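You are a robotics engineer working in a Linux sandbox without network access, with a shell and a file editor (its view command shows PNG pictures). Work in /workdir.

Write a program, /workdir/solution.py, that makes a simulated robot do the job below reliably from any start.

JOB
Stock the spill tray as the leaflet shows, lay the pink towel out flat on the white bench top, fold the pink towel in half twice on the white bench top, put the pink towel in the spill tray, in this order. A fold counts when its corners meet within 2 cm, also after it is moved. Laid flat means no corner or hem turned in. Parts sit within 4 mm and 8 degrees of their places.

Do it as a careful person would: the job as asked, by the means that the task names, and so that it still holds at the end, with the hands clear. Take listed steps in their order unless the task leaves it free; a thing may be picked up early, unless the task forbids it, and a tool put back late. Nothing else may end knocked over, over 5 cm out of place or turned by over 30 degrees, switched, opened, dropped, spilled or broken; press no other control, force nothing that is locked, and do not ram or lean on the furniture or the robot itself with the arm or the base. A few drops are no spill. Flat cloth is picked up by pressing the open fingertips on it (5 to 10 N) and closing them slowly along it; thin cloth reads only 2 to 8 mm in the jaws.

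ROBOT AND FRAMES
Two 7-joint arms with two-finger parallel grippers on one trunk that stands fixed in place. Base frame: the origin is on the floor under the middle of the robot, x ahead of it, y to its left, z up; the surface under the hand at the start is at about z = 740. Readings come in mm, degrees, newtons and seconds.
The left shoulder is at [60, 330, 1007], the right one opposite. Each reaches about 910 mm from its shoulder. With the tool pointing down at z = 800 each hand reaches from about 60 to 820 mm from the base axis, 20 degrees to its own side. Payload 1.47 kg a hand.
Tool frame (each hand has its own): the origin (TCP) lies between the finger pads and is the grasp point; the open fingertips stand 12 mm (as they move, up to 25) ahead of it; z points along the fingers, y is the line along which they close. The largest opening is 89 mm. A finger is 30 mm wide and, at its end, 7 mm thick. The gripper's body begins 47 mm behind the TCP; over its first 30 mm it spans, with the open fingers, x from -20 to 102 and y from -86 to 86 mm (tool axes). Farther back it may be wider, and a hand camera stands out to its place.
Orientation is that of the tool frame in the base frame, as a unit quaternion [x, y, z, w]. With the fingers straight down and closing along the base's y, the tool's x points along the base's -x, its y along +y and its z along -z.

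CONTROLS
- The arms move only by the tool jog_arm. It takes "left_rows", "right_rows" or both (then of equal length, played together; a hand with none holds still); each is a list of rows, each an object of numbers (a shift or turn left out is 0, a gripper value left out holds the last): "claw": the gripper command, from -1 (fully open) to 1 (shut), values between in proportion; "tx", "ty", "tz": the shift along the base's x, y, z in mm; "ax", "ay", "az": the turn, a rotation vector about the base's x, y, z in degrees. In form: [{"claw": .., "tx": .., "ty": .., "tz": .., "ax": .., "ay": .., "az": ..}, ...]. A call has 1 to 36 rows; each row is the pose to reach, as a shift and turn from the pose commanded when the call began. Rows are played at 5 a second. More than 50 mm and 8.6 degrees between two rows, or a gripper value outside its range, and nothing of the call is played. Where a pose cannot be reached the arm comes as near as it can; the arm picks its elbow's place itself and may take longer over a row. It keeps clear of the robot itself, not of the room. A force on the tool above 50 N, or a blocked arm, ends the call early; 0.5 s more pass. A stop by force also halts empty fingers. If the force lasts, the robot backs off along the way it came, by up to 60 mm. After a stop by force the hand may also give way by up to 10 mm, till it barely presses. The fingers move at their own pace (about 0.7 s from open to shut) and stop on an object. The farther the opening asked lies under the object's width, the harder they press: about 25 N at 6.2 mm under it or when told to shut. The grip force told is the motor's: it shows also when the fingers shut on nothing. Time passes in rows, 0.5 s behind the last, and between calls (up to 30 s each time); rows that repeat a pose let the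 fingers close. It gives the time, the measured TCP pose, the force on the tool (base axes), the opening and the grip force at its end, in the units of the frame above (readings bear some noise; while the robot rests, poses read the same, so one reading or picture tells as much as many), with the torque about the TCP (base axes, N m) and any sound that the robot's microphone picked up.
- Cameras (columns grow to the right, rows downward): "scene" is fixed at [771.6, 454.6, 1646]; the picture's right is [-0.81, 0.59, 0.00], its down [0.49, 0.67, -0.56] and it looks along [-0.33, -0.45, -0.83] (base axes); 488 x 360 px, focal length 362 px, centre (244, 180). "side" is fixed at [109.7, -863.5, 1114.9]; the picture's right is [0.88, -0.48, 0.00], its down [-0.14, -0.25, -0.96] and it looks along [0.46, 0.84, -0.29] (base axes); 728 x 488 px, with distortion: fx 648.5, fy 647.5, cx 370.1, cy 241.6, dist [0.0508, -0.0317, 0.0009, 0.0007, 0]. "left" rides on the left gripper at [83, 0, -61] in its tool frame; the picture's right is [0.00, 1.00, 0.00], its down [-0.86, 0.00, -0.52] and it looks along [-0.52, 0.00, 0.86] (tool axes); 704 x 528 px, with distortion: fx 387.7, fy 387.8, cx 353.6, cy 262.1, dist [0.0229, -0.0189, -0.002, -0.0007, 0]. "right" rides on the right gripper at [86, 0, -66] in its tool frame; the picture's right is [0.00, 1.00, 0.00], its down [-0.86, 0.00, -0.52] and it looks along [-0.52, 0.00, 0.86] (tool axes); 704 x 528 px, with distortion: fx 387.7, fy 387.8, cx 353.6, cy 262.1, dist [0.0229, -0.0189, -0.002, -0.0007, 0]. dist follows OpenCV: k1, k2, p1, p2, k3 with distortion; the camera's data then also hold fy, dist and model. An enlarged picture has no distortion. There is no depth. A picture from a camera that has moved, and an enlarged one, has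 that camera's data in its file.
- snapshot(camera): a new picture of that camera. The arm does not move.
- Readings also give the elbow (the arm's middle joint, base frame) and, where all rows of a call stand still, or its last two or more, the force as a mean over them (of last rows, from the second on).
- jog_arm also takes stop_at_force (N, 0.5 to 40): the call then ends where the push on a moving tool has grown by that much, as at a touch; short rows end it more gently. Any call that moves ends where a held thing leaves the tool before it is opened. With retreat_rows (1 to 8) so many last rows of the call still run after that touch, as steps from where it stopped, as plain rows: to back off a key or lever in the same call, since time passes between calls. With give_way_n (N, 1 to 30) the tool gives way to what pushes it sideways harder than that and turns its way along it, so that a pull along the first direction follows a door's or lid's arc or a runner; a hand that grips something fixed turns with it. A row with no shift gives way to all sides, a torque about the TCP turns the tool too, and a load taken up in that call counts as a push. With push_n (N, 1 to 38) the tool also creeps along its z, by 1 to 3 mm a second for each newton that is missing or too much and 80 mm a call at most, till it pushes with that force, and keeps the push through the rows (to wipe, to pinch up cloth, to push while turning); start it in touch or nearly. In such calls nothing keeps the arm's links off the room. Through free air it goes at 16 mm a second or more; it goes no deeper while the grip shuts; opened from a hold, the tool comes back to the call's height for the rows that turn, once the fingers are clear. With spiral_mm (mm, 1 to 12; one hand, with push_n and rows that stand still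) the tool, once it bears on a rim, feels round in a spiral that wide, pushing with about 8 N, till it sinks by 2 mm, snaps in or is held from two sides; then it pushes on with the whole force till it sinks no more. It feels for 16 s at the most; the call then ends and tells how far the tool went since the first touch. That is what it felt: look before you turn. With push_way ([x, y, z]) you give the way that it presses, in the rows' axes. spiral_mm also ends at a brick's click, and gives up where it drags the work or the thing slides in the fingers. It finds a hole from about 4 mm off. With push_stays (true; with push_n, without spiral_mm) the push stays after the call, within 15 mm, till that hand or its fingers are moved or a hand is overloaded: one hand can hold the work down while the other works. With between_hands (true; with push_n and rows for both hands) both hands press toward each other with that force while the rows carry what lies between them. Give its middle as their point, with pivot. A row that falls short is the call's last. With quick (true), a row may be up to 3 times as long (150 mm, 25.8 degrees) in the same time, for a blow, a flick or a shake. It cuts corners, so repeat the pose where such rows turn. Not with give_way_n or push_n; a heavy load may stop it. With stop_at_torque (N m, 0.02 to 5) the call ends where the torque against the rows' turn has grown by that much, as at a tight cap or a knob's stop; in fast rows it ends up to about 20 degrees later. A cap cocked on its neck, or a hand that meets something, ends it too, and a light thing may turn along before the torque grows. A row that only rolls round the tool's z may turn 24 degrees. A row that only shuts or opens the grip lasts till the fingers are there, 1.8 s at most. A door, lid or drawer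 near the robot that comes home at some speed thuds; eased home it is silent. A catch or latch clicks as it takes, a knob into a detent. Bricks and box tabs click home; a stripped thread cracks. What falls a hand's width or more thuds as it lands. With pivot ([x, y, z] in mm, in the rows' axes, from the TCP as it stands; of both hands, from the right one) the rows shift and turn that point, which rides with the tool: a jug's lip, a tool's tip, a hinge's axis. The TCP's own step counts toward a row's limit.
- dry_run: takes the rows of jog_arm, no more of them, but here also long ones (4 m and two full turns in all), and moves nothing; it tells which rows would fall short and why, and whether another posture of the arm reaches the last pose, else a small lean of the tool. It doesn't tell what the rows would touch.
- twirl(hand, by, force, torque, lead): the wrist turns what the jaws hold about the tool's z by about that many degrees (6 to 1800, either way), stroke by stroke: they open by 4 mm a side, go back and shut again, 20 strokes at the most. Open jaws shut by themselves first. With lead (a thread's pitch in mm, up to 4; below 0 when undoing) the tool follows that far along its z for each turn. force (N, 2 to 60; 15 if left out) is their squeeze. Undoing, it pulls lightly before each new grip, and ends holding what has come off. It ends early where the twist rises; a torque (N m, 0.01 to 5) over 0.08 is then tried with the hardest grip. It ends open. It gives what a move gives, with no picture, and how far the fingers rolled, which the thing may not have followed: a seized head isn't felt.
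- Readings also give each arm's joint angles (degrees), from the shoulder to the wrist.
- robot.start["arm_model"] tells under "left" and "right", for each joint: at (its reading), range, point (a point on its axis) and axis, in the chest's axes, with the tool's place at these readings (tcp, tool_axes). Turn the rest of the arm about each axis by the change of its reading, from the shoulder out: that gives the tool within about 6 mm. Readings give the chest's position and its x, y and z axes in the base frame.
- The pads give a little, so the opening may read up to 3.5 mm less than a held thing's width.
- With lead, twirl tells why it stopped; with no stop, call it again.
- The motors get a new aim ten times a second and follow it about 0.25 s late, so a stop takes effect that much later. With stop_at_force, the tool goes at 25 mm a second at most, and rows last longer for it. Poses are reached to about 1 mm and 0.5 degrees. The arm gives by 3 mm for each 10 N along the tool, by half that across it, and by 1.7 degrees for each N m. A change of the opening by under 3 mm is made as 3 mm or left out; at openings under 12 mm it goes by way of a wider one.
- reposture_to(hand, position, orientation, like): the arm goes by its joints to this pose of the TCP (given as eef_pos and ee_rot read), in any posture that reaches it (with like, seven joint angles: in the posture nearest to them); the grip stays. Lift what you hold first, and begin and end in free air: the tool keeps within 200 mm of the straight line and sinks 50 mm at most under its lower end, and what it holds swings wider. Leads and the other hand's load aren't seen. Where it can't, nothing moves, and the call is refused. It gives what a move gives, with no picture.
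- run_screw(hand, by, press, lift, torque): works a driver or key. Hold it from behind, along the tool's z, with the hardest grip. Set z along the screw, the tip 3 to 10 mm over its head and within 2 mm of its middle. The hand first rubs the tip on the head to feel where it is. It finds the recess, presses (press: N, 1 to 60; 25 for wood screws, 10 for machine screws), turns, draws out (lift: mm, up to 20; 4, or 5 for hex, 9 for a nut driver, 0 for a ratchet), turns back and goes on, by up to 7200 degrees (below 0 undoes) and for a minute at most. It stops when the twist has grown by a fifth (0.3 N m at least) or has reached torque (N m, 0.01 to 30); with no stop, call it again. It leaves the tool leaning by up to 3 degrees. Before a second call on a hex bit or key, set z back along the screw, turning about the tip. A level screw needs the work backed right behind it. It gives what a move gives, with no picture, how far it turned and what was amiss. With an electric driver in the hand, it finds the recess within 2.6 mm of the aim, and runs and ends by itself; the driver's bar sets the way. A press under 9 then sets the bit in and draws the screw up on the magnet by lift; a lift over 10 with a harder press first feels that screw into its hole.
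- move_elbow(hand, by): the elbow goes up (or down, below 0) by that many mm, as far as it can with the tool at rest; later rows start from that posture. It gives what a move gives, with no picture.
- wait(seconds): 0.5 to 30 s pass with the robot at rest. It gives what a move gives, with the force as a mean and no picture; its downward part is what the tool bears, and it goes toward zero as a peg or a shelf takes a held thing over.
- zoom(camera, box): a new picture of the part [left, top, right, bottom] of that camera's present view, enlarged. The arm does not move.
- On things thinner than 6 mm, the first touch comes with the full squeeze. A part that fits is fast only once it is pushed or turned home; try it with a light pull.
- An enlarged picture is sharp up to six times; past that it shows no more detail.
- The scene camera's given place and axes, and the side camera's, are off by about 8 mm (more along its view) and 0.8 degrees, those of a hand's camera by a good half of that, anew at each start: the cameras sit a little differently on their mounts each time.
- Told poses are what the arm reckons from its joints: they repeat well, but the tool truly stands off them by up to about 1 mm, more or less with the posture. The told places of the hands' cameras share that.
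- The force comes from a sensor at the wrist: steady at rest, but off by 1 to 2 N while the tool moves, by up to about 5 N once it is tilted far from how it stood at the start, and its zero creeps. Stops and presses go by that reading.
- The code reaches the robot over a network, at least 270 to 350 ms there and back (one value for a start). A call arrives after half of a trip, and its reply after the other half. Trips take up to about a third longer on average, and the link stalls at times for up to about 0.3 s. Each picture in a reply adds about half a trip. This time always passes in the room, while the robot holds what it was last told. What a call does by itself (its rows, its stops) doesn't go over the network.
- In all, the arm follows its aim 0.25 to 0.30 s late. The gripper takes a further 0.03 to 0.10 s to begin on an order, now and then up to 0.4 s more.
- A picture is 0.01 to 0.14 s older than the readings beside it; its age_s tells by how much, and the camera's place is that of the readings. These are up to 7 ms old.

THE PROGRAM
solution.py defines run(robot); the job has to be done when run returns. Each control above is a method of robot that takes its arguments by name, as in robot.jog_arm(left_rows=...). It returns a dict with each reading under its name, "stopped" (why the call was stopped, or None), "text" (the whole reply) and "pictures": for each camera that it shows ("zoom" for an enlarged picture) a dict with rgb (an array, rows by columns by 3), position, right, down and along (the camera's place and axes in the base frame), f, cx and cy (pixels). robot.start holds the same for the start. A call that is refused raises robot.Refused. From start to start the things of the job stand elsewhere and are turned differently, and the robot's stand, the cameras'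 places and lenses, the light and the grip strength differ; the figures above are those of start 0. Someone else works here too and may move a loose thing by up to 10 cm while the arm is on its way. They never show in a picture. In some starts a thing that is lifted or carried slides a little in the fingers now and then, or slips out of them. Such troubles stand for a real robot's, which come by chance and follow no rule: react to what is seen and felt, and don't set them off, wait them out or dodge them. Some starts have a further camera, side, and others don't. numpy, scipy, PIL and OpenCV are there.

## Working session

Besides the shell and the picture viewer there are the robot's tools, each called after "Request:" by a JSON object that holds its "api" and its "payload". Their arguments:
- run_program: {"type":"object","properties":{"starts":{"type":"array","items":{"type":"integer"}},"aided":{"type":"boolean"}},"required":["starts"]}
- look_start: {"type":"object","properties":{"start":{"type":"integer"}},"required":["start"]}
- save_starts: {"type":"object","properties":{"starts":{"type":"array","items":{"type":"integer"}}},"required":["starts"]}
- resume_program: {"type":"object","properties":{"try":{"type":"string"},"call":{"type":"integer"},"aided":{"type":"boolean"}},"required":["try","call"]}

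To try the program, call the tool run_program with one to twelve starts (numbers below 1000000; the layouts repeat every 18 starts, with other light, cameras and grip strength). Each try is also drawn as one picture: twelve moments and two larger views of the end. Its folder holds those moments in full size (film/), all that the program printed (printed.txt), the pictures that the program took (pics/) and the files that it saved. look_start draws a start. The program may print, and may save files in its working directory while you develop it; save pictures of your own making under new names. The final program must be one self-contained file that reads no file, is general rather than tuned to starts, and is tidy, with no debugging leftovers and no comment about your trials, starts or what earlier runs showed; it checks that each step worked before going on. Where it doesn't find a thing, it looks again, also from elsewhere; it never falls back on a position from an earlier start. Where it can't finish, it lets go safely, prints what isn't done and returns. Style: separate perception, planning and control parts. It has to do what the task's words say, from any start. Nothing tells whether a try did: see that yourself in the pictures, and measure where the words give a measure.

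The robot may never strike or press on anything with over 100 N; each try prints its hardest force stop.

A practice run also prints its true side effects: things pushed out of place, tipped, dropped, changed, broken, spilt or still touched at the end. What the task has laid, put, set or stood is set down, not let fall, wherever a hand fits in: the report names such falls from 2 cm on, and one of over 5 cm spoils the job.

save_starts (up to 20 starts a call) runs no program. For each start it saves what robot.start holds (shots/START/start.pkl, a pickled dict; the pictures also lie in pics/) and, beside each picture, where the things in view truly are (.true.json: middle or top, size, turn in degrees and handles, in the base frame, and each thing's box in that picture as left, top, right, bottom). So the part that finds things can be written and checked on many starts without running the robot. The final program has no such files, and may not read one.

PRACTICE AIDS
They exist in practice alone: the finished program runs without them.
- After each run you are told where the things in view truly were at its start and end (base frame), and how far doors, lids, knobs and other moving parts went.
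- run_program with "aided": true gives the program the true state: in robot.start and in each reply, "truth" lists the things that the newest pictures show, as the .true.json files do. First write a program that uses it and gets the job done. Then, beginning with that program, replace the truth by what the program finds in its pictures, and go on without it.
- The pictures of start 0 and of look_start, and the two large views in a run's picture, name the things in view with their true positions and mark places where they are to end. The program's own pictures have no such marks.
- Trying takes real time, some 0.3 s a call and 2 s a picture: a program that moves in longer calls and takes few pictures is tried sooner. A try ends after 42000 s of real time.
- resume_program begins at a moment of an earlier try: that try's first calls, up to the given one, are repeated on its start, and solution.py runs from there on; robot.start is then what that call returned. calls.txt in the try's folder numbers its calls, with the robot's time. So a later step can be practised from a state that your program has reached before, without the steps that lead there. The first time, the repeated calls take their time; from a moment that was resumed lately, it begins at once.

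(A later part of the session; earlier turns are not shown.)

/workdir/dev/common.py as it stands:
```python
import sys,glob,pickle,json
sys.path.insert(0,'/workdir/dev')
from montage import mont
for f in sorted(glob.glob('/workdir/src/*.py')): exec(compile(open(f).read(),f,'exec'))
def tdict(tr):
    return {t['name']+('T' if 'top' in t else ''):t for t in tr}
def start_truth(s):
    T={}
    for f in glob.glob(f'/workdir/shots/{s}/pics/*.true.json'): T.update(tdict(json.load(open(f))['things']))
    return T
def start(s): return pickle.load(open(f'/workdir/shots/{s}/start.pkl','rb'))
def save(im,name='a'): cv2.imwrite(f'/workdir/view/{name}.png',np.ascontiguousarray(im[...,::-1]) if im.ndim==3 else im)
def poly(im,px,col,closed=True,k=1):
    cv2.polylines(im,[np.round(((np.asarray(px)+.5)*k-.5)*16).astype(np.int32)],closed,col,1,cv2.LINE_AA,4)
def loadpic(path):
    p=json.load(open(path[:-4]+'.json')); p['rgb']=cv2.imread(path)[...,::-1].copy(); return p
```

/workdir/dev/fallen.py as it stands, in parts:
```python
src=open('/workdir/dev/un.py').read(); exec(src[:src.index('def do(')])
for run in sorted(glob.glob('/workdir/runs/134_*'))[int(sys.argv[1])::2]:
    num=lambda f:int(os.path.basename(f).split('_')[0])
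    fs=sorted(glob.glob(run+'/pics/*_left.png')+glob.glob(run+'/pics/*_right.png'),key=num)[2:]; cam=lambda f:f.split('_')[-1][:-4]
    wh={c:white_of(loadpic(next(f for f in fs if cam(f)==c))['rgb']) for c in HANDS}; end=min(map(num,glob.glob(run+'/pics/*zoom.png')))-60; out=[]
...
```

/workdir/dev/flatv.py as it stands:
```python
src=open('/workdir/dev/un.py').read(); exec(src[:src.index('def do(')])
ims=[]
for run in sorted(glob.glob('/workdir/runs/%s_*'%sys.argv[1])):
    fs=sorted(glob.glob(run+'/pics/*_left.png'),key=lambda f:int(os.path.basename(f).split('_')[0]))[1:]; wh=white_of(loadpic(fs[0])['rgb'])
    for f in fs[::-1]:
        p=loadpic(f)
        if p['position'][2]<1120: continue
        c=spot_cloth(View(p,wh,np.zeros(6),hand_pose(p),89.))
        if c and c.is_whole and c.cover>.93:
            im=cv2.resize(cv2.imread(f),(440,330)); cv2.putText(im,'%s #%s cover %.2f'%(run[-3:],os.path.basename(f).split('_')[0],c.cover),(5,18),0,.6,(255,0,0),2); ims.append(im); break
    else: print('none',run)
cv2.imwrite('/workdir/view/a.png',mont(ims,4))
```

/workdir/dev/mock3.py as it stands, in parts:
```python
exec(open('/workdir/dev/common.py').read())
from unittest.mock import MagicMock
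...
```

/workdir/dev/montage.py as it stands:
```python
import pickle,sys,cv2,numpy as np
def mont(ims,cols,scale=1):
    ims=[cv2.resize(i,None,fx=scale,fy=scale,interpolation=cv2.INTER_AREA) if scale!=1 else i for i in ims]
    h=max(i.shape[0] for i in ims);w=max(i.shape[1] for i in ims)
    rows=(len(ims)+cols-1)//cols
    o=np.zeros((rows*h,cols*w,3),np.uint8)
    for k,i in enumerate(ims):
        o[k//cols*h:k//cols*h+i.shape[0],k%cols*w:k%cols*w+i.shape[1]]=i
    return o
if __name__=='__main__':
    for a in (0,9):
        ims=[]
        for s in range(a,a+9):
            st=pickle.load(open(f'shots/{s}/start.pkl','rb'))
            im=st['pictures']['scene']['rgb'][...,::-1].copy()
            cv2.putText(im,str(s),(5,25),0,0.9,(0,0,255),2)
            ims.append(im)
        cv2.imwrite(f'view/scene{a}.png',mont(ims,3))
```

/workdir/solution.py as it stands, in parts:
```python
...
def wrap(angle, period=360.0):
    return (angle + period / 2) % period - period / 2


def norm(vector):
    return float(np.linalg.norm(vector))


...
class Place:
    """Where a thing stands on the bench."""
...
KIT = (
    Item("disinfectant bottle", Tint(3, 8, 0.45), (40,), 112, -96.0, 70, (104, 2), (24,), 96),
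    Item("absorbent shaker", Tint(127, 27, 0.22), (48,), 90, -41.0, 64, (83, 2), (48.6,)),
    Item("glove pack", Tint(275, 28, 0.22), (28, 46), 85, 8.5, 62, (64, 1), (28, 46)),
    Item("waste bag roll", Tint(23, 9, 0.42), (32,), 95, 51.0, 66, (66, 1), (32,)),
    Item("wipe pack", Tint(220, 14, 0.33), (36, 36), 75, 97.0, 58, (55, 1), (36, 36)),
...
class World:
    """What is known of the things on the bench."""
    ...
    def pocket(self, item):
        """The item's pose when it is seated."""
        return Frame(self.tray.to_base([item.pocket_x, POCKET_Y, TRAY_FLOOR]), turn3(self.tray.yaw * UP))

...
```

```bash
cd /workdir && cat > /tmp/v.py <<'E'
exec(open('/workdir/dev/common.py').read())
import os
num=lambda f:int(os.path.basename(f).split('_')[0])
fs=['/workdir/runs/134_start125/pics/135_right.png']+[max(glob.glob(r+'/pics/*_right.png'),key=num) for r in sorted(glob.glob('/workdir/runs/134_*'))]
ims=[]
for f in fs:
    im=cv2.resize(cv2.imread(f),(480,360)); cv2.putText(im,'%s #%d'%(f.split('start')[1][:3],num(f)),(5,18),0,.6,(255,0,0),2); ims.append(im)
cv2.imwrite('/workdir/view/b.png',mont(ims,4))
E
python3 /tmp/v.py
```

```text
(no output)
```

View /workdir/view/b.png

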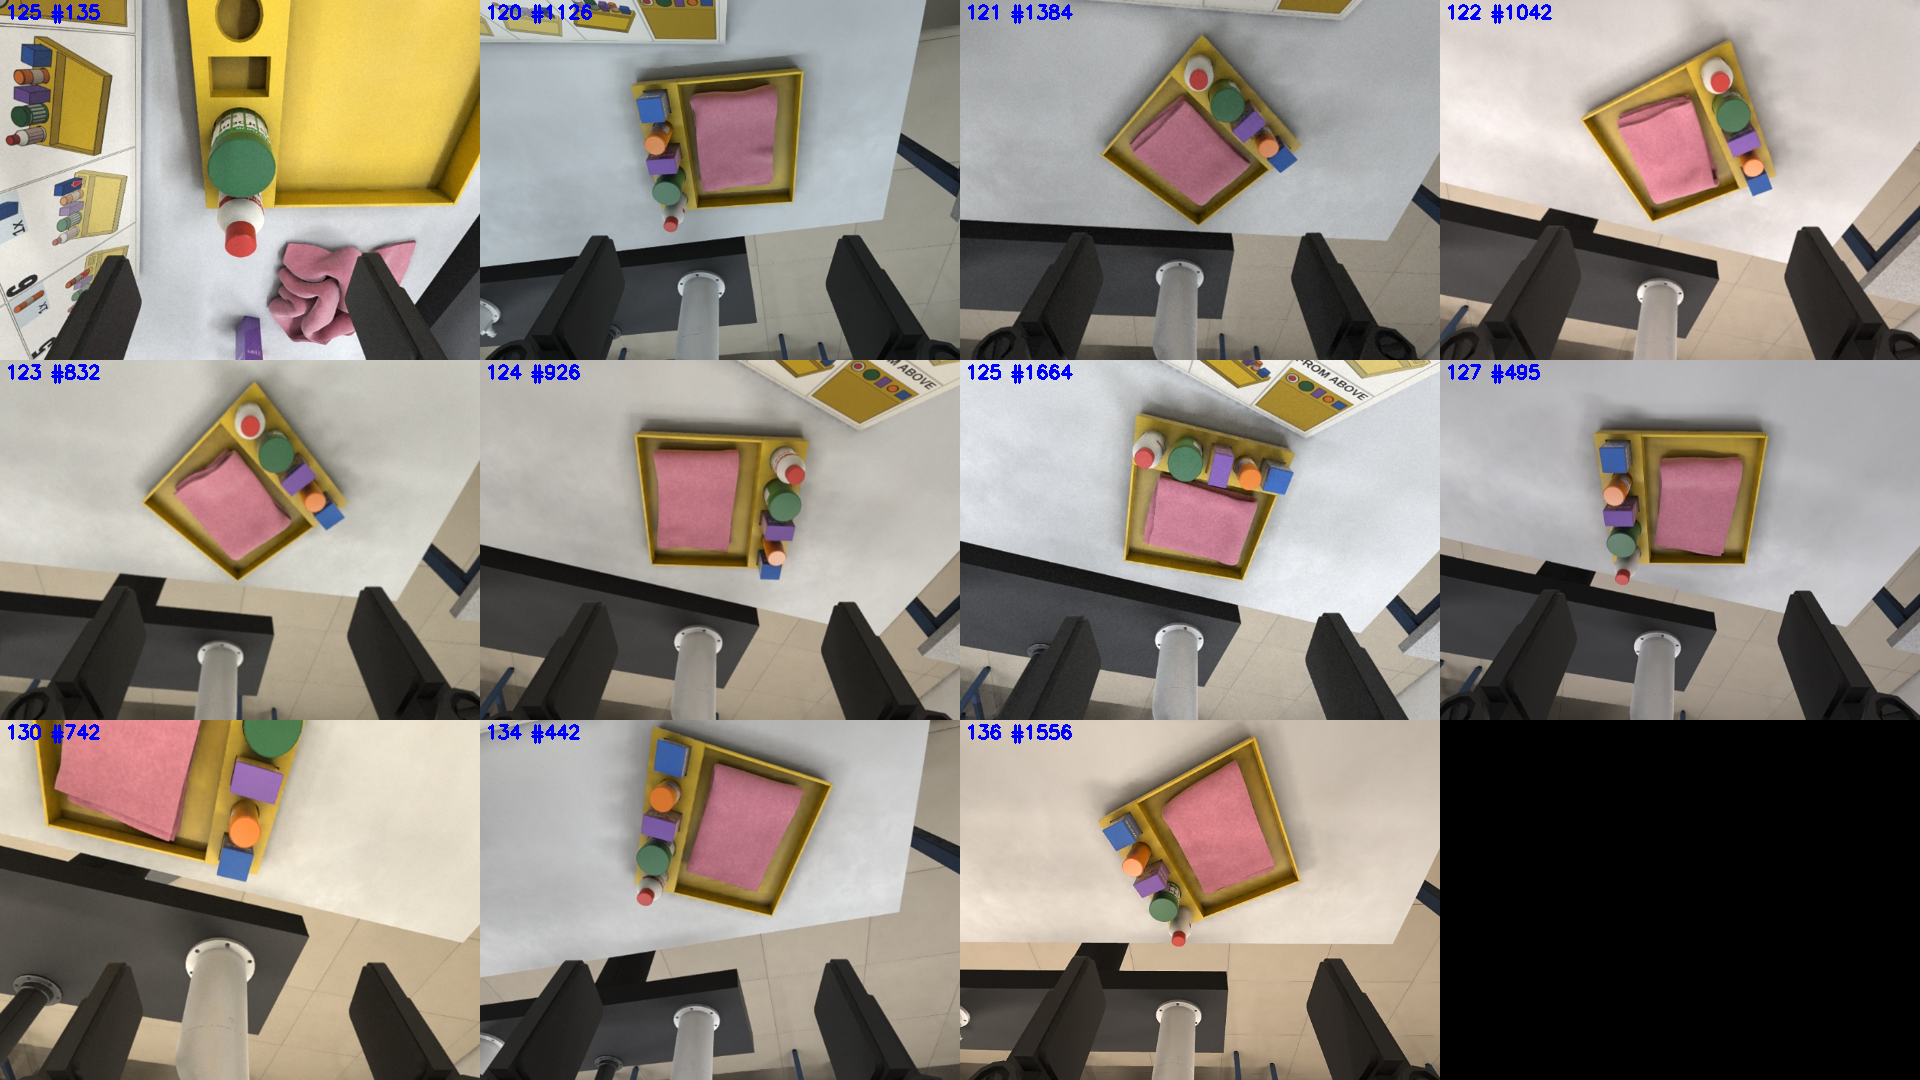

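Request:
{"api": "run_program", "payload": {"starts": [126,128,129,131,132,133,135,137,40513,770020]}}

```text
start 126: the program ran to its end; ended at 838 s after 386 calls; force stops 0; side effects: none; picture: runs/135_start126/film.png
truly, at the start (base frame, mm): spill tray middle [490.0, -303.0, 756.0], turned -81.0 degrees; disinfectant bottle middle [702.0, 285.0, 796.0], turned -88.0 degrees; absorbent shaker middle [304.0, 374.0, 785.0], turned -3.0 degrees; glove pack middle [615.0, 338.0, 782.0], turned 157.0 degrees; waste bag roll middle [610.0, 0.0, 787.0], turned -9.0 degrees; wipe pack middle [514.0, 270.0, 777.0], turned 22.0 degrees; pink towel middle [468.0, 81.0, 760.0], its own corners [[483.0, 97.0, 743.0], [551.0, -11.0, 743.0], [387.0, -33.0, 743.0], [435.0, 246.0, 743.0]], 34% lying open; white bench top top [628.0, -30.0, 740.0], turned -90.0 degrees; spill tray top [456.0, -308.0, 744.0], turned -81.0 degrees; leaflet middle [799.0, -242.0, 873.0], turned -96.0 degrees
truly, at the end (base frame, mm): spill tray middle [490.0, -303.0, 756.0], turned -81.0 degrees; disinfectant bottle middle [572.0, -193.0, 800.0], turned 116.0 degrees; absorbent shaker middle [581.0, -246.0, 789.0], turned -160.0 degrees; glove pack middle [588.0, -295.0, 786.0], turned -81.0 degrees; waste bag roll middle [595.0, -336.0, 791.0], turned -135.0 degrees; wipe pack middle [601.0, -381.0, 781.0], turned -171.0 degrees; pink towel middle [462.0, -310.0, 756.0], its own corners [[395.0, -236.0, 769.0], [386.0, -222.0, 748.0], [383.0, -223.0, 753.0], [392.0, -222.0, 760.0]], 26% lying open; white bench top top [628.0, -30.0, 740.0], turned -90.0 degrees; spill tray top [456.0, -308.0, 744.0], turned -81.0 degrees
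On the bench: 4 corners seen, within 17.7 mm.
In the tray: 4 corners seen, within 17.2 mm.
Done: the tray is stocked, and the folded towel lies in it.

start 128: the program ran to its end; ended at 2817 s after 1296 calls; force stops 0; side effects: none; picture: runs/135_start128/film.png
truly, at the start (base frame, mm): spill tray middle [429.0, -270.0, 756.0], turned 54.0 degrees; disinfectant bottle middle [503.0, 354.0, 796.0], turned -141.0 degrees; absorbent shaker middle [464.0, 249.0, 785.0], turned 12.0 degrees; glove pack middle [371.0, 421.0, 782.0], turned -113.0 degrees; waste bag roll middle [417.0, 346.0, 787.0], turned -64.0 degrees; wipe pack middle [677.0, 159.0, 777.0], turned -98.0 degrees; pink towel middle [420.0, 26.0, 761.0], its own corners [[448.0, 39.0, 743.0], [465.0, -98.0, 743.0], [296.0, -46.0, 743.0], [453.0, 50.0, 806.0]], 30% lying open; white bench top top [578.0, -80.0, 740.0], turned -90.0 degrees; spill tray top [457.0, -290.0, 744.0], turned 54.0 degrees; leaflet middle [740.0, -155.0, 873.0], turned -89.0 degrees
truly, at the end (base frame, mm): spill tray middle [429.0, -270.0, 756.0], turned 54.0 degrees; disinfectant bottle middle [293.0, -290.0, 800.0], turned -63.0 degrees; absorbent shaker middle [325.0, -246.0, 789.0], turned -24.0 degrees; glove pack middle [356.0, -206.0, 786.0], turned -126.0 degrees; waste bag roll middle [380.0, -172.0, 791.0], turned -77.0 degrees; wipe pack middle [407.0, -135.0, 781.0], turned -126.0 degrees; pink towel middle [457.0, -291.0, 756.0], its own corners [[428.0, -402.0, 752.0], [438.0, -406.0, 759.0], [443.0, -394.0, 766.0], [445.0, -405.0, 747.0]], 27% lying open; white bench top top [578.0, -80.0, 740.0], turned -90.0 degrees; spill tray top [457.0, -290.0, 744.0], turned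 54.0 degrees
On the bench: 4 corners seen, within 13.0 mm.
In the tray: 4 corners seen, within 21.0 mm.
In the tray: 4 corners seen, within 20.6 mm.
On the bench: 3 corners seen, within 14.8 mm.
In the tray: 3 corners seen, within 15.5 mm.
On the bench: 4 corners seen, within 14.1 mm.
In the tray: 4 corners seen, within 23.5 mm.
In the tray: 3 corners seen, within 16.1 mm.
On the bench: 3 corners seen, within 14.8 mm.
In the tray: 4 corners seen, within 19.0 mm.
In the tray: 4 corners seen, within 17.5 mm.
Done: the tray is stocked, and the folded towel lies in it.

start 129: the program ran to its end; ended at 700 s after 333 calls; force stops 0; side effects: none; picture: runs/135_start129/film.png
truly, at the start (base frame, mm): spill tray middle [477.0, -353.0, 756.0], turned -91.0 degrees; disinfectant bottle middle [304.0, 134.0, 796.0], turned -58.0 degrees; absorbent shaker middle [432.0, 260.0, 785.0], turned -72.0 degrees; glove pack middle [598.0, 238.0, 782.0], turned -166.0 degrees; waste bag roll middle [513.0, 22.0, 787.0], turned 0.0 degrees; wipe pack middle [591.0, -93.0, 777.0], turned -55.0 degrees; pink towel middle [350.0, -32.0, 760.0], its own corners [[371.0, -8.0, 743.0], [414.0, -140.0, 743.0], [258.0, -130.0, 746.0], [331.0, 135.0, 761.0]], 34% lying open; white bench top top [578.0, -130.0, 740.0], turned -90.0 degrees; spill tray top [442.0, -353.0, 744.0], turned -91.0 degrees; leaflet middle [770.0, -295.0, 873.0], turned -96.0 degrees
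truly, at the end (base frame, mm): spill tray middle [477.0, -353.0, 756.0], turned -91.0 degrees; disinfectant bottle middle [577.0, -259.0, 800.0], turned 94.0 degrees; absorbent shaker middle [576.0, -314.0, 789.0], turned 138.0 degrees; glove pack middle [576.0, -363.0, 786.0], turned 89.0 degrees; waste bag roll middle [575.0, -405.0, 791.0], turned -135.0 degrees; wipe pack middle [575.0, -451.0, 781.0], turned 179.0 degrees; pink towel middle [453.0, -362.0, 756.0], its own corners [[387.0, -274.0, 747.0], [386.0, -278.0, 771.0], [389.0, -268.0, 759.0], [387.0, -266.0, 752.0]], 26% lying open; white bench top top [578.0, -130.0, 740.0], turned -90.0 degrees; spill tray top [442.0, -353.0, 744.0], turned -91.0 degrees
On the bench: 3 corners seen, within 10.2 mm.
In the tray: 4 corners seen, within 10.2 mm.
Done: the tray is stocked, and the folded towel lies in it.

start 131: the program ran to its end; ended at 1352 s after 617 calls; force stops 0; side effects: none; picture: runs/135_start131/film.png
truly, at the start (base frame, mm): spill tray middle [544.0, -403.0, 756.0], turned 38.0 degrees; disinfectant bottle middle [695.0, 284.0, 796.0], turned -37.0 degrees; absorbent shaker middle [441.0, 190.0, 785.0], turned 105.0 degrees; glove pack middle [758.0, 162.0, 782.0], turned -99.0 degrees; waste bag roll middle [746.0, -96.0, 787.0], turned 18.0 degrees; wipe pack middle [499.0, -160.0, 777.0], turned 79.0 degrees; pink towel middle [468.0, 37.0, 761.0], its own corners [[481.0, 65.0, 743.0], [559.0, -49.0, 743.0], [397.0, -85.0, 743.0], [471.0, 85.0, 805.0]], 29% lying open; white bench top top [678.0, -130.0, 740.0], turned -90.0 degrees; spill tray top [565.0, -430.0, 744.0], turned 38.0 degrees
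truly, at the end (base frame, mm): spill tray middle [544.0, -403.0, 756.0], turned 38.0 degrees; disinfectant bottle middle [408.0, -383.0, 800.0], turned -29.0 degrees; absorbent shaker middle [450.0, -350.0, 789.0], turned 51.0 degrees; glove pack middle [490.0, -320.0, 786.0], turned -142.0 degrees; waste bag roll middle [523.0, -294.0, 791.0], turned 27.0 degrees; wipe pack middle [560.0, -265.0, 781.0], turned 128.0 degrees; pink towel middle [562.0, -414.0, 756.0], its own corners [[539.0, -525.0, 753.0], [537.0, -526.0, 760.0], [550.0, -518.0, 765.0], [534.0, -522.0, 747.0]], 26% lying open; white bench top top [678.0, -130.0, 740.0], turned -90.0 degrees; spill tray top [566.0, -430.0, 744.0], turned 38.0 degrees
On the bench: 4 corners seen, within 14.8 mm.
In the tray: 4 corners seen, within 22.8 mm.
On the bench: 4 corners seen, within 11.4 mm.
In the tray: 4 corners seen, within 15.0 mm.
Done: the tray is stocked, and the folded towel lies in it.

start 132: the program ran to its end; ended at 3640 s after 1609 calls; force stops 0; side effects: none; picture: runs/135_start132/film.png
truly, at the start (base frame, mm): spill tray middle [459.0, -249.0, 756.0], turned 113.0 degrees; disinfectant bottle middle [452.0, 320.0, 796.0], turned -176.0 degrees; absorbent shaker middle [687.0, 292.0, 785.0], turned 66.0 degrees; glove pack middle [488.0, 69.0, 782.0], turned 42.0 degrees; waste bag roll middle [359.0, 245.0, 787.0], turned -103.0 degrees; wipe pack middle [509.0, -20.0, 777.0], turned -80.0 degrees; pink towel middle [352.0, 43.0, 759.0], its own corners [[378.0, 67.0, 743.0], [414.0, -67.0, 743.0], [264.0, -63.0, 743.0], [337.0, 101.0, 777.0]], 33% lying open; white bench top top [578.0, -80.0, 740.0], turned -90.0 degrees; spill tray top [491.0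, -235.0, 744.0], turned 113.0 degrees; leaflet middle [750.0, -210.0, 873.0], turned -91.0 degrees
truly, at the end (base frame, mm): spill tray middle [459.0, -249.0, 756.0], turned 113.0 degrees; disinfectant bottle middle [407.0, -376.0, 800.0], turned -123.0 degrees; absorbent shaker middle [385.0, -326.0, 789.0], turned 119.0 degrees; glove pack middle [365.0, -280.0, 786.0], turned 113.0 degrees; waste bag roll middle [349.0, -241.0, 791.0], turned -65.0 degrees; wipe pack middle [331.0, -198.0, 781.0], turned -67.0 degrees; pink towel middle [499.0, -239.0, 757.0], its own corners [[401.0, -180.0, 758.0], [406.0, -171.0, 751.0], [406.0, -186.0, 747.0], [409.0, -181.0, 765.0]], 26% lying open; white bench top top [578.0, -80.0, 740.0], turned -90.0 degrees; spill tray top [491.0, -236.0, 744.0], turned 113.0 degrees
On the bench: 4 corners seen, within 14.9 mm.
In the tray: 3 corners seen, within 17.0 mm.
On the bench: 4 corners seen, within 13.6 mm.
In the tray: 3 corners seen, within 14.1 mm.
On the bench: 4 corners seen, within 18.0 mm.
In the tray: 4 corners seen, within 22.0 mm.
In the tray: 2 corners seen, within 2.8 mm.
On the bench: 3 corners seen, within 7.8 mm.
In the tray: 3 corners seen, within 6.1 mm.
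On the bench: 4 corners seen, within 10.6 mm.
In the tray: 4 corners seen, within 15.2 mm.
Done: the tray is stocked, and the folded towel lies in it.

start 133: the program ran to its end; ended at 4720 s after 2004 calls; force stops 0; side effects: none; picture: runs/135_start133/film.png
truly, at the start (base frame, mm): spill tray middle [535.0, -371.0, 756.0], turned 117.0 degrees; disinfectant bottle middle [429.0, 226.0, 796.0], turned 31.0 degrees; absorbent shaker middle [671.0, 198.0, 785.0], turned -61.0 degrees; glove pack middle [837.0, 176.0, 782.0], turned -168.0 degrees; waste bag roll middle [572.0, -154.0, 787.0], turned -56.0 degrees; wipe pack middle [577.0, 312.0, 777.0], turned -154.0 degrees; pink towel middle [522.0, 19.0, 760.0], its own corners [[540.0, 44.0, 743.0], [610.0, -69.0, 743.0], [456.0, -109.0, 743.0], [522.0, 76.0, 806.0]], 33% lying open; white bench top top [678.0, -130.0, 740.0], turned -90.0 degrees; spill tray top [565.0, -355.0, 744.0], turned 117.0 degrees; leaflet middle [865.0, -362.0, 873.0], turned -91.0 degrees
truly, at the end (base frame, mm): spill tray middle [535.0, -371.0, 756.0], turned 117.0 degrees; disinfectant bottle middle [492.0, -502.0, 800.0], turned 88.0 degrees; absorbent shaker middle [466.0, -453.0, 789.0], turned -5.0 degrees; glove pack middle [443.0, -407.0, 786.0], turned -63.0 degrees; waste bag roll middle [424.0, -370.0, 791.0], turned -44.0 degrees; wipe pack middle [404.0, -329.0, 781.0], turned -63.0 degrees; pink towel middle [557.0, -357.0, 757.0], its own corners [[651.0, -423.0, 757.0], [647.0, -421.0, 747.0], [649.0, -410.0, 747.0], [649.0, -416.0, 765.0]], 25% lying open; white bench top top [678.0, -130.0, 740.0], turned -90.0 degrees; spill tray top [566.0, -355.0, 744.0], turned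 117.0 degrees
On the bench: 4 corners seen, within 14.0 mm.
In the tray: 4 corners seen, within 27.5 mm.
On the bench: 3 corners seen, within 15.2 mm.
In the tray: 3 corners seen, within 14.2 mm.
On the bench: 3 corners seen, within 24.0 mm.
On the bench: 3 corners seen, within 14.3 mm.
In the tray: 4 corners seen, within 30.2 mm.
In the tray: 4 corners seen, within 22.2 mm.
In the tray: 2 corners seen, within 17.1 mm.
On the bench: 3 corners seen, within 18.1 mm.
In the tray: 3 corners seen, within 16.1 mm.
On the bench: 3 corners seen, within 10.0 mm.
In the tray: 4 corners seen, within 12.6 mm.
Done: the tray is stocked, and the folded towel lies in it.

start 135: the program ran to its end; ended at 1422 s after 621 calls; force stops 0; side effects: none; picture: runs/135_start135/film.png
truly, at the start (base frame, mm): spill tray middle [578.0, -310.0, 756.0], turned 1.0 degrees; disinfectant bottle middle [434.0, 280.0, 796.0], turned -34.0 degrees; absorbent shaker middle [378.0, 50.0, 785.0], turned -171.0 degrees; glove pack middle [555.0, 99.0, 782.0], turned -133.0 degrees; waste bag roll middle [645.0, -96.0, 787.0], turned 115.0 degrees; wipe pack middle [609.0, 207.0, 777.0], turned -59.0 degrees; pink towel middle [479.0, -63.0, 760.0], its own corners [[503.0, -29.0, 743.0], [553.0, -155.0, 743.0], [384.0, -171.0, 743.0], [480.0, -6.0, 794.0]], 30% lying open; white bench top top [678.0, -180.0, 740.0], turned -90.0 degrees; spill tray top [578.0, -345.0, 744.0], turned 1.0 degrees
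truly, at the end (base frame, mm): spill tray middle [578.0, -310.0, 756.0], turned 1.0 degrees; disinfectant bottle middle [480.0, -213.0, 800.0], turned -94.0 degrees; absorbent shaker middle [534.0, -212.0, 789.0], turned 74.0 degrees; glove pack middle [586.0, -211.0, 786.0], turned -179.0 degrees; waste bag roll middle [626.0, -211.0, 791.0], turned 85.0 degrees; wipe pack middle [673.0, -210.0, 781.0], turned -89.0 degrees; pink towel middle [578.0, -338.0, 756.0], its own corners [[479.0, -398.0, 757.0], [477.0, -401.0, 751.0], [493.0, -403.0, 747.0], [493.0, -403.0, 768.0]], 26% lying open; white bench top top [678.0, -180.0, 740.0], turned -90.0 degrees; spill tray top [578.0, -345.0, 744.0], turned 1.0 degrees
On the bench: 4 corners seen, within 25.6 mm.
On the bench: 4 corners seen, within 12.4 mm.
In the tray: 4 corners seen, within 20.0 mm.
In the tray: 4 corners seen, within 17.1 mm.
Done: the tray is stocked, and the folded towel lies in it.

start 137: the program ran to its end; ended at 1877 s after 879 calls; force stops 0; side effects: none; picture: runs/135_start137/film.png
truly, at the start (base frame, mm): spill tray middle [464.0, -403.0, 756.0], turned -169.0 degrees; disinfectant bottle middle [457.0, 301.0, 796.0], turned 32.0 degrees; absorbent shaker middle [670.0, 161.0, 785.0], turned 103.0 degrees; glove pack middle [444.0, 178.0, 782.0], turned 90.0 degrees; waste bag roll middle [262.0, 197.0, 787.0], turned 137.0 degrees; wipe pack middle [628.0, -170.0, 777.0], turned 75.0 degrees; pink towel middle [339.0, 33.0, 761.0], its own corners [[352.0, 64.0, 743.0], [411.0, -63.0, 743.0], [251.0, -76.0, 743.0], [391.0, 77.0, 787.0]], 28% lying open; white bench top top [578.0, -80.0, 740.0], turned -90.0 degrees; spill tray top [457.0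, -369.0, 744.0], turned -169.0 degrees; leaflet middle [767.0, -200.0, 873.0], turned -89.0 degrees
truly, at the end (base frame, mm): spill tray middle [464.0, -403.0, 756.0], turned -169.0 degrees; disinfectant bottle middle [577.0, -480.0, 800.0], turned -121.0 degrees; absorbent shaker middle [524.0, -492.0, 789.0], turned -128.0 degrees; glove pack middle [474.0, -501.0, 786.0], turned 12.0 degrees; waste bag roll middle [433.0, -509.0, 791.0], turned 108.0 degrees; wipe pack middle [390.0, -517.0, 781.0], turned 101.0 degrees; pink towel middle [461.0, -360.0, 757.0], its own corners [[375.0, -436.0, 759.0], [373.0, -434.0, 753.0], [380.0, -435.0, 747.0], [386.0, -434.0, 767.0]], 26% lying open; white bench top top [578.0, -80.0, 740.0], turned -90.0 degrees; spill tray top [457.0, -369.0, 744.0], turned -169.0 degrees
On the bench: 4 corners seen, within 13.9 mm.
In the tray: 4 corners seen, within 19.0 mm.
In the tray: 4 corners seen, within 19.0 mm.
In the tray: 3 corners seen, within 19.9 mm.
On the bench: 4 corners seen, within 34.2 mm.
On the bench: 4 corners seen, within 10.2 mm.
In the tray: 4 corners seen, within 12.6 mm.
Done: the tray is stocked, and the folded towel lies in it.

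start 40513: the program ran to its end; ended at 2788 s after 1268 calls; force stops 0; side effects: none; picture: runs/135_start40513/film.png
truly, at the start (base frame, mm): spill tray middle [446.0, -359.0, 756.0], turned -130.0 degrees; disinfectant bottle middle [592.0, 127.0, 796.0], turned 109.0 degrees; absorbent shaker middle [351.0, 292.0, 785.0], turned -172.0 degrees; glove pack middle [300.0, 142.0, 782.0], turned -68.0 degrees; waste bag roll middle [553.0, -38.0, 787.0], turned -175.0 degrees; wipe pack middle [468.0, 178.0, 777.0], turned -111.0 degrees; pink towel middle [449.0, 3.0, 758.0], its own corners [[464.0, 27.0, 743.0], [524.0, -104.0, 743.0], [376.0, -128.0, 744.0], [425.0, 167.0, 743.0]], 39% lying open; white bench top top [578.0, -130.0, 740.0], turned -90.0 degrees; spill tray top [419.0, -337.0, 744.0], turned -130.0 degrees; leaflet middle [758.0, -350.0, 873.0], turned -90.0 degrees
truly, at the end (base frame, mm): spill tray middle [446.0, -359.0, 756.0], turned -130.0 degrees; disinfectant bottle middle [582.0, -351.0, 800.0], turned -69.0 degrees; absorbent shaker middle [548.0, -392.0, 789.0], turned -17.0 degrees; glove pack middle [515.0, -429.0, 786.0], turned 50.0 degrees; waste bag roll middle [487.0, -463.0, 791.0], turned 69.0 degrees; wipe pack middle [458.0, -497.0, 781.0], turned 49.0 degrees; pink towel middle [419.0, -348.0, 756.0], its own corners [[432.0, -241.0, 747.0], [430.0, -239.0, 769.0], [431.0, -234.0, 756.0], [445.0, -235.0, 750.0]], 27% lying open; white bench top top [578.0, -130.0, 740.0], turned -90.0 degrees; spill tray top [420.0, -337.0, 744.0], turned -130.0 degrees
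On the bench: 3 corners seen, within 11.2 mm.
In the tray: 4 corners seen, within 24.2 mm.
In the tray: 4 corners seen, within 19.2 mm.
In the tray: 3 corners seen, within 16.6 mm.
On the bench: 4 corners seen, within 25.0 mm.
On the bench: 4 corners seen, within 31.0 mm.
On the bench: 3 corners seen, within 12.6 mm.
In the tray: 4 corners seen, within 26.1 mm.
In the tray: 3 corners seen, within 14.3 mm.
On the bench: 4 corners seen, within 13.0 mm.
In the tray: 4 corners seen, within 15.3 mm.
Done: the tray is stocked, and the folded towel lies in it.

start 770020: the program ran to its end; ended at 949 s after 442 calls; force stops 0; side effects: none; picture: runs/135_start770020/film.png
truly, at the start (base frame, mm): spill tray middle [452.0, -265.0, 756.0], turned -165.0 degrees; disinfectant bottle middle [445.0, 347.0, 796.0], turned -126.0 degrees; absorbent shaker middle [334.0, 213.0, 785.0], turned -38.0 degrees; glove pack middle [512.0, 107.0, 782.0], turned -18.0 degrees; waste bag roll middle [591.0, 297.0, 787.0], turned 66.0 degrees; wipe pack middle [630.0, 408.0, 777.0], turned 57.0 degrees; pink towel middle [329.0, 55.0, 761.0], its own corners [[349.0, 77.0, 743.0], [401.0, -48.0, 743.0], [264.0, -56.0, 743.0], [294.0, 205.0, 786.0]], 34% lying open; white bench top top [578.0, -80.0, 740.0], turned -90.0 degrees; spill tray top [443.0, -232.0, 744.0], turned -165.0 degrees; leaflet middle [768.0, -247.0, 873.0], turned -98.0 degrees
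truly, at the end (base frame, mm): spill tray middle [452.0, -265.0, 756.0], turned -165.0 degrees; disinfectant bottle middle [569.0, -335.0, 800.0], turned 169.0 degrees; absorbent shaker middle [517.0, -350.0, 789.0], turned -98.0 degrees; glove pack middle [469.0, -362.0, 786.0], turned 15.0 degrees; waste bag roll middle [426.0, -374.0, 791.0], turned 25.0 degrees; wipe pack middle [383.0, -386.0, 781.0], turned 15.0 degrees; pink towel middle [442.0, -219.0, 756.0], its own corners [[370.0, -309.0, 752.0], [369.0, -311.0, 760.0], [386.0, -304.0, 768.0], [381.0, -306.0, 747.0]], 26% lying open; white bench top top [578.0, -80.0, 740.0], turned -90.0 degrees; spill tray top [443.0, -232.0, 744.0], turned -165.0 degrees
On the bench: 4 corners seen, within 14.8 mm.
In the tray: 4 corners seen, within 18.2 mm.
Done: the tray is stocked, and the folded towel lies in it.
```

```bash
cd /workdir && export OMP_NUM_THREADS=1 OPENBLAS_NUM_THREADS=1; cat > /tmp/chk2.py <<'E'
exec(open('/workdir/dev/common.py').read())
D={126:((490,-303,-81),[(572,-193),(581,-246),(588,-295,-81),(595,-336),(601,-381,-171)],[[395,-236,769],[386,-222,748],[383,-223,753],[392,-222,760]]),
128:((429,-270,54),[(293,-290),(325,-246),(356,-206,-126),(380,-172),(407,-135,-126)],[[428,-402,752],[438,-406,759],[443,-394,766],[445,-405,747]]),
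129:((477,-353,-91),[(577,-259),(576,-314),(576,-363,89),(575,-405),(575,-451,179)],[[387,-274,747],[386,-278,771],[389,-268,759],[387,-266,752]]),
131:((544,-403,38),[(408,-383),(450,-350),(490,-320,-142),(523,-294),(560,-265,128)],[[539,-525,753],[537,-526,760],[550,-518,765],[534,-522,747]]),
132:((459,-249,113),[(407,-376),(385,-326),(365,-280,113),(349,-241),(331,-198,-67)],[[401,-180,758],[406,-171,751],[406,-186,747],[409,-181,765]]),
133:((535,-371,117),[(492,-502),(466,-453),(443,-407,-63),(424,-370),(404,-329,-63)],[[651,-423,757],[647,-421,747],[649,-410,747],[649,-416,765]]),
135:((578,-310,1),[(480,-213),(534,-212),(586,-211,-179),(626,-211),(673,-210,-89)],[[479,-398,757],[477,-401,751],[493,-403,747],[493,-403,768]]),
137:((464,-403,-169),[(577,-480),(524,-492),(474,-501,12),(433,-509),(390,-517,101)],[[375,-436,759],[373,-434,753],[380,-435,747],[386,-434,767]]),
40513:((446,-359,-130),[(582,-351),(548,-392),(515,-429,50),(487,-463),(458,-497,49)],[[432,-241,747],[430,-239,769],[431,-234,756],[445,-235,750]]),
770020:((452,-265,-165),[(569,-335),(517,-350),(469,-362,15),(426,-374),(383,-386,15)],[[370,-309,752],[369,-311,760],[386,-304,768],[381,-306,747]])}
for s,(t,it,c) in D.items():
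    w=World(Place(np.array(t[:2],float),t[2])); c=np.array(c,float)
    print(s,'items',[round(norm(w.pocket(i).pos[:2]-p[:2]),1) for i,p in zip(KIT,it)],'turn',wrap(it[2][2]-t[2],180),wrap(it[4][2]-t[2],90),'gap %.1f'%pdist(c[:,:2]).max(),'3D %.1f'%pdist(c).max())
E
python3 /tmp/chk2.py; for r in runs/13[45]_*; do echo -n "$(grep -c 'On the bench' $r/printed.txt) "; done; echo; cmp solution.py runs/135_start126/solution.py && echo same
python3 dev/flatv.py 135; cat > /tmp/v.py <<'E'
exec(open('/workdir/dev/common.py').read())
import os
num=lambda f:int(os.path.basename(f).split('_')[0]); ims=[]
for f in [max(glob.glob(r+'/pics/*_right.png'),key=num) for r in sorted(glob.glob('/workdir/runs/135_*'))]:
    im=cv2.resize(cv2.imread(f),(440,330)); cv2.putText(im,f.split('start')[1].split('/')[0],(5,18),0,.6,(255,0,0),2); ims.append(im)
cv2.imwrite('/workdir/view/b.png',cv2.resize(np.vstack([cv2.imread('/workdir/view/a.png'),mont(ims,4)]),None,fx=.8,fy=.8,interpolation=cv2.INTER_AREA))
E
python3 /tmp/v.py
```

```text
126 items [0.4, 1.1, 1.2, 2.0, 2.8] turn 0.0 0.0 gap 17.7 3D 26.8
128 items [0.3, 0.8, 1.9, 1.4, 1.5] turn 0.0 0.0 gap 17.3 3D 22.0
129 items [0.3, 0.3, 0.7, 0.8, 1.4] turn 0.0 0.0 gap 12.0 3D 24.4
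131 items [1.5, 1.2, 0.2, 0.5, 0.7] turn 0.0 0.0 gap 16.5 3D 24.4
132 items [1.2, 1.0, 0.3, 0.8, 0.6] turn 0.0 0.0 gap 15.0 3D 18.9
133 items [1.4, 0.8, 1.2, 0.3, 0.9] turn 0.0 0.0 gap 13.2 3D 19.0
135 items [0.4, 1.3, 1.3, 1.3, 0.3] turn 0.0 0.0 gap 16.1 3D 23.4
137 items [1.4, 1.0, 0.5, 0.5, 2.7] turn 1.0 0.0 gap 13.0 3D 20.9
40513 items [2.5, 1.1, 1.0, 2.3, 1.2] turn 0.0 -1.0 gap 15.5 3D 24.5
770020 items [1.3, 0.5, 0.4, 2.3, 1.1] turn 0.0 0.0 gap 18.4 3D 23.2
3 3 4 2 3 5 1 2 1 4 1 4 1 2 5 6 2 3 5 1 
same
```

View /workdir/view/b.png

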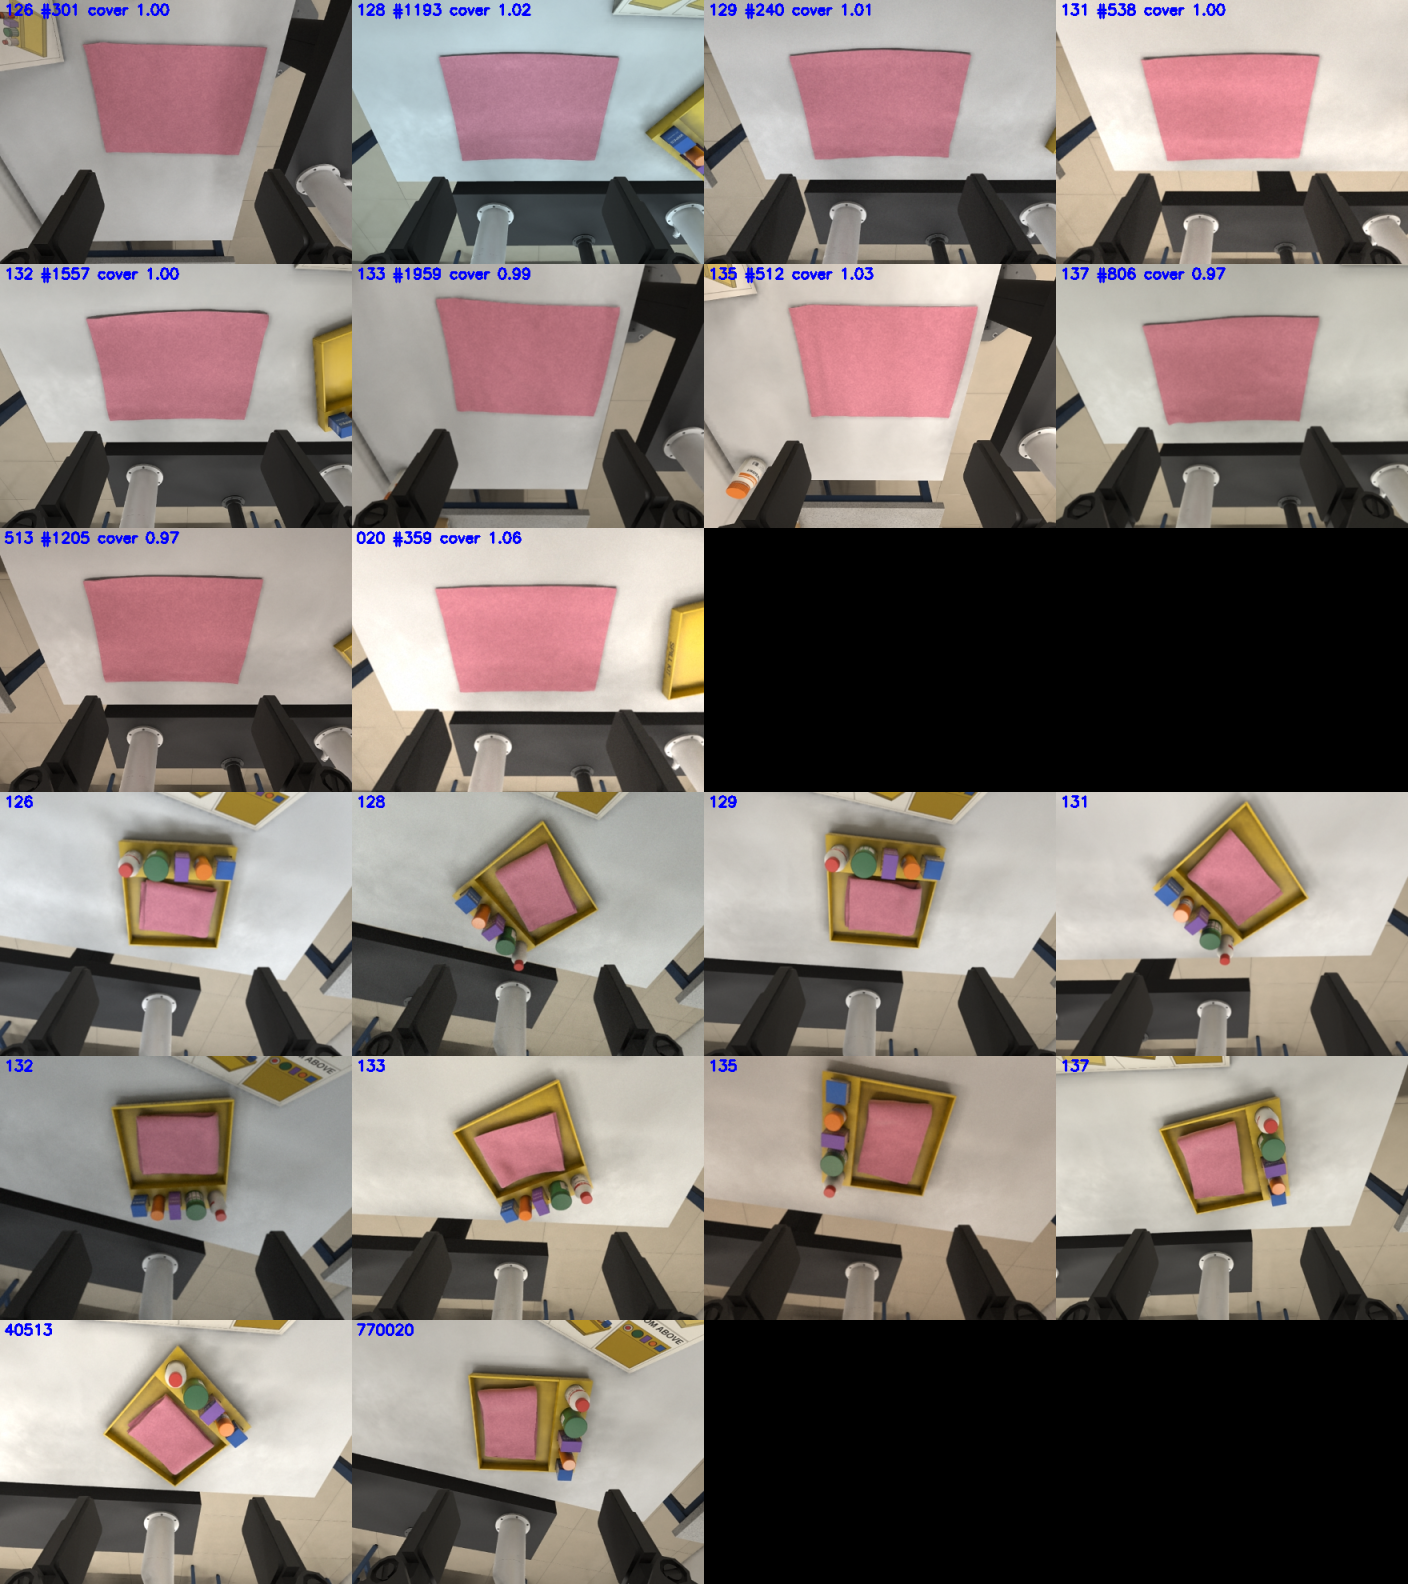

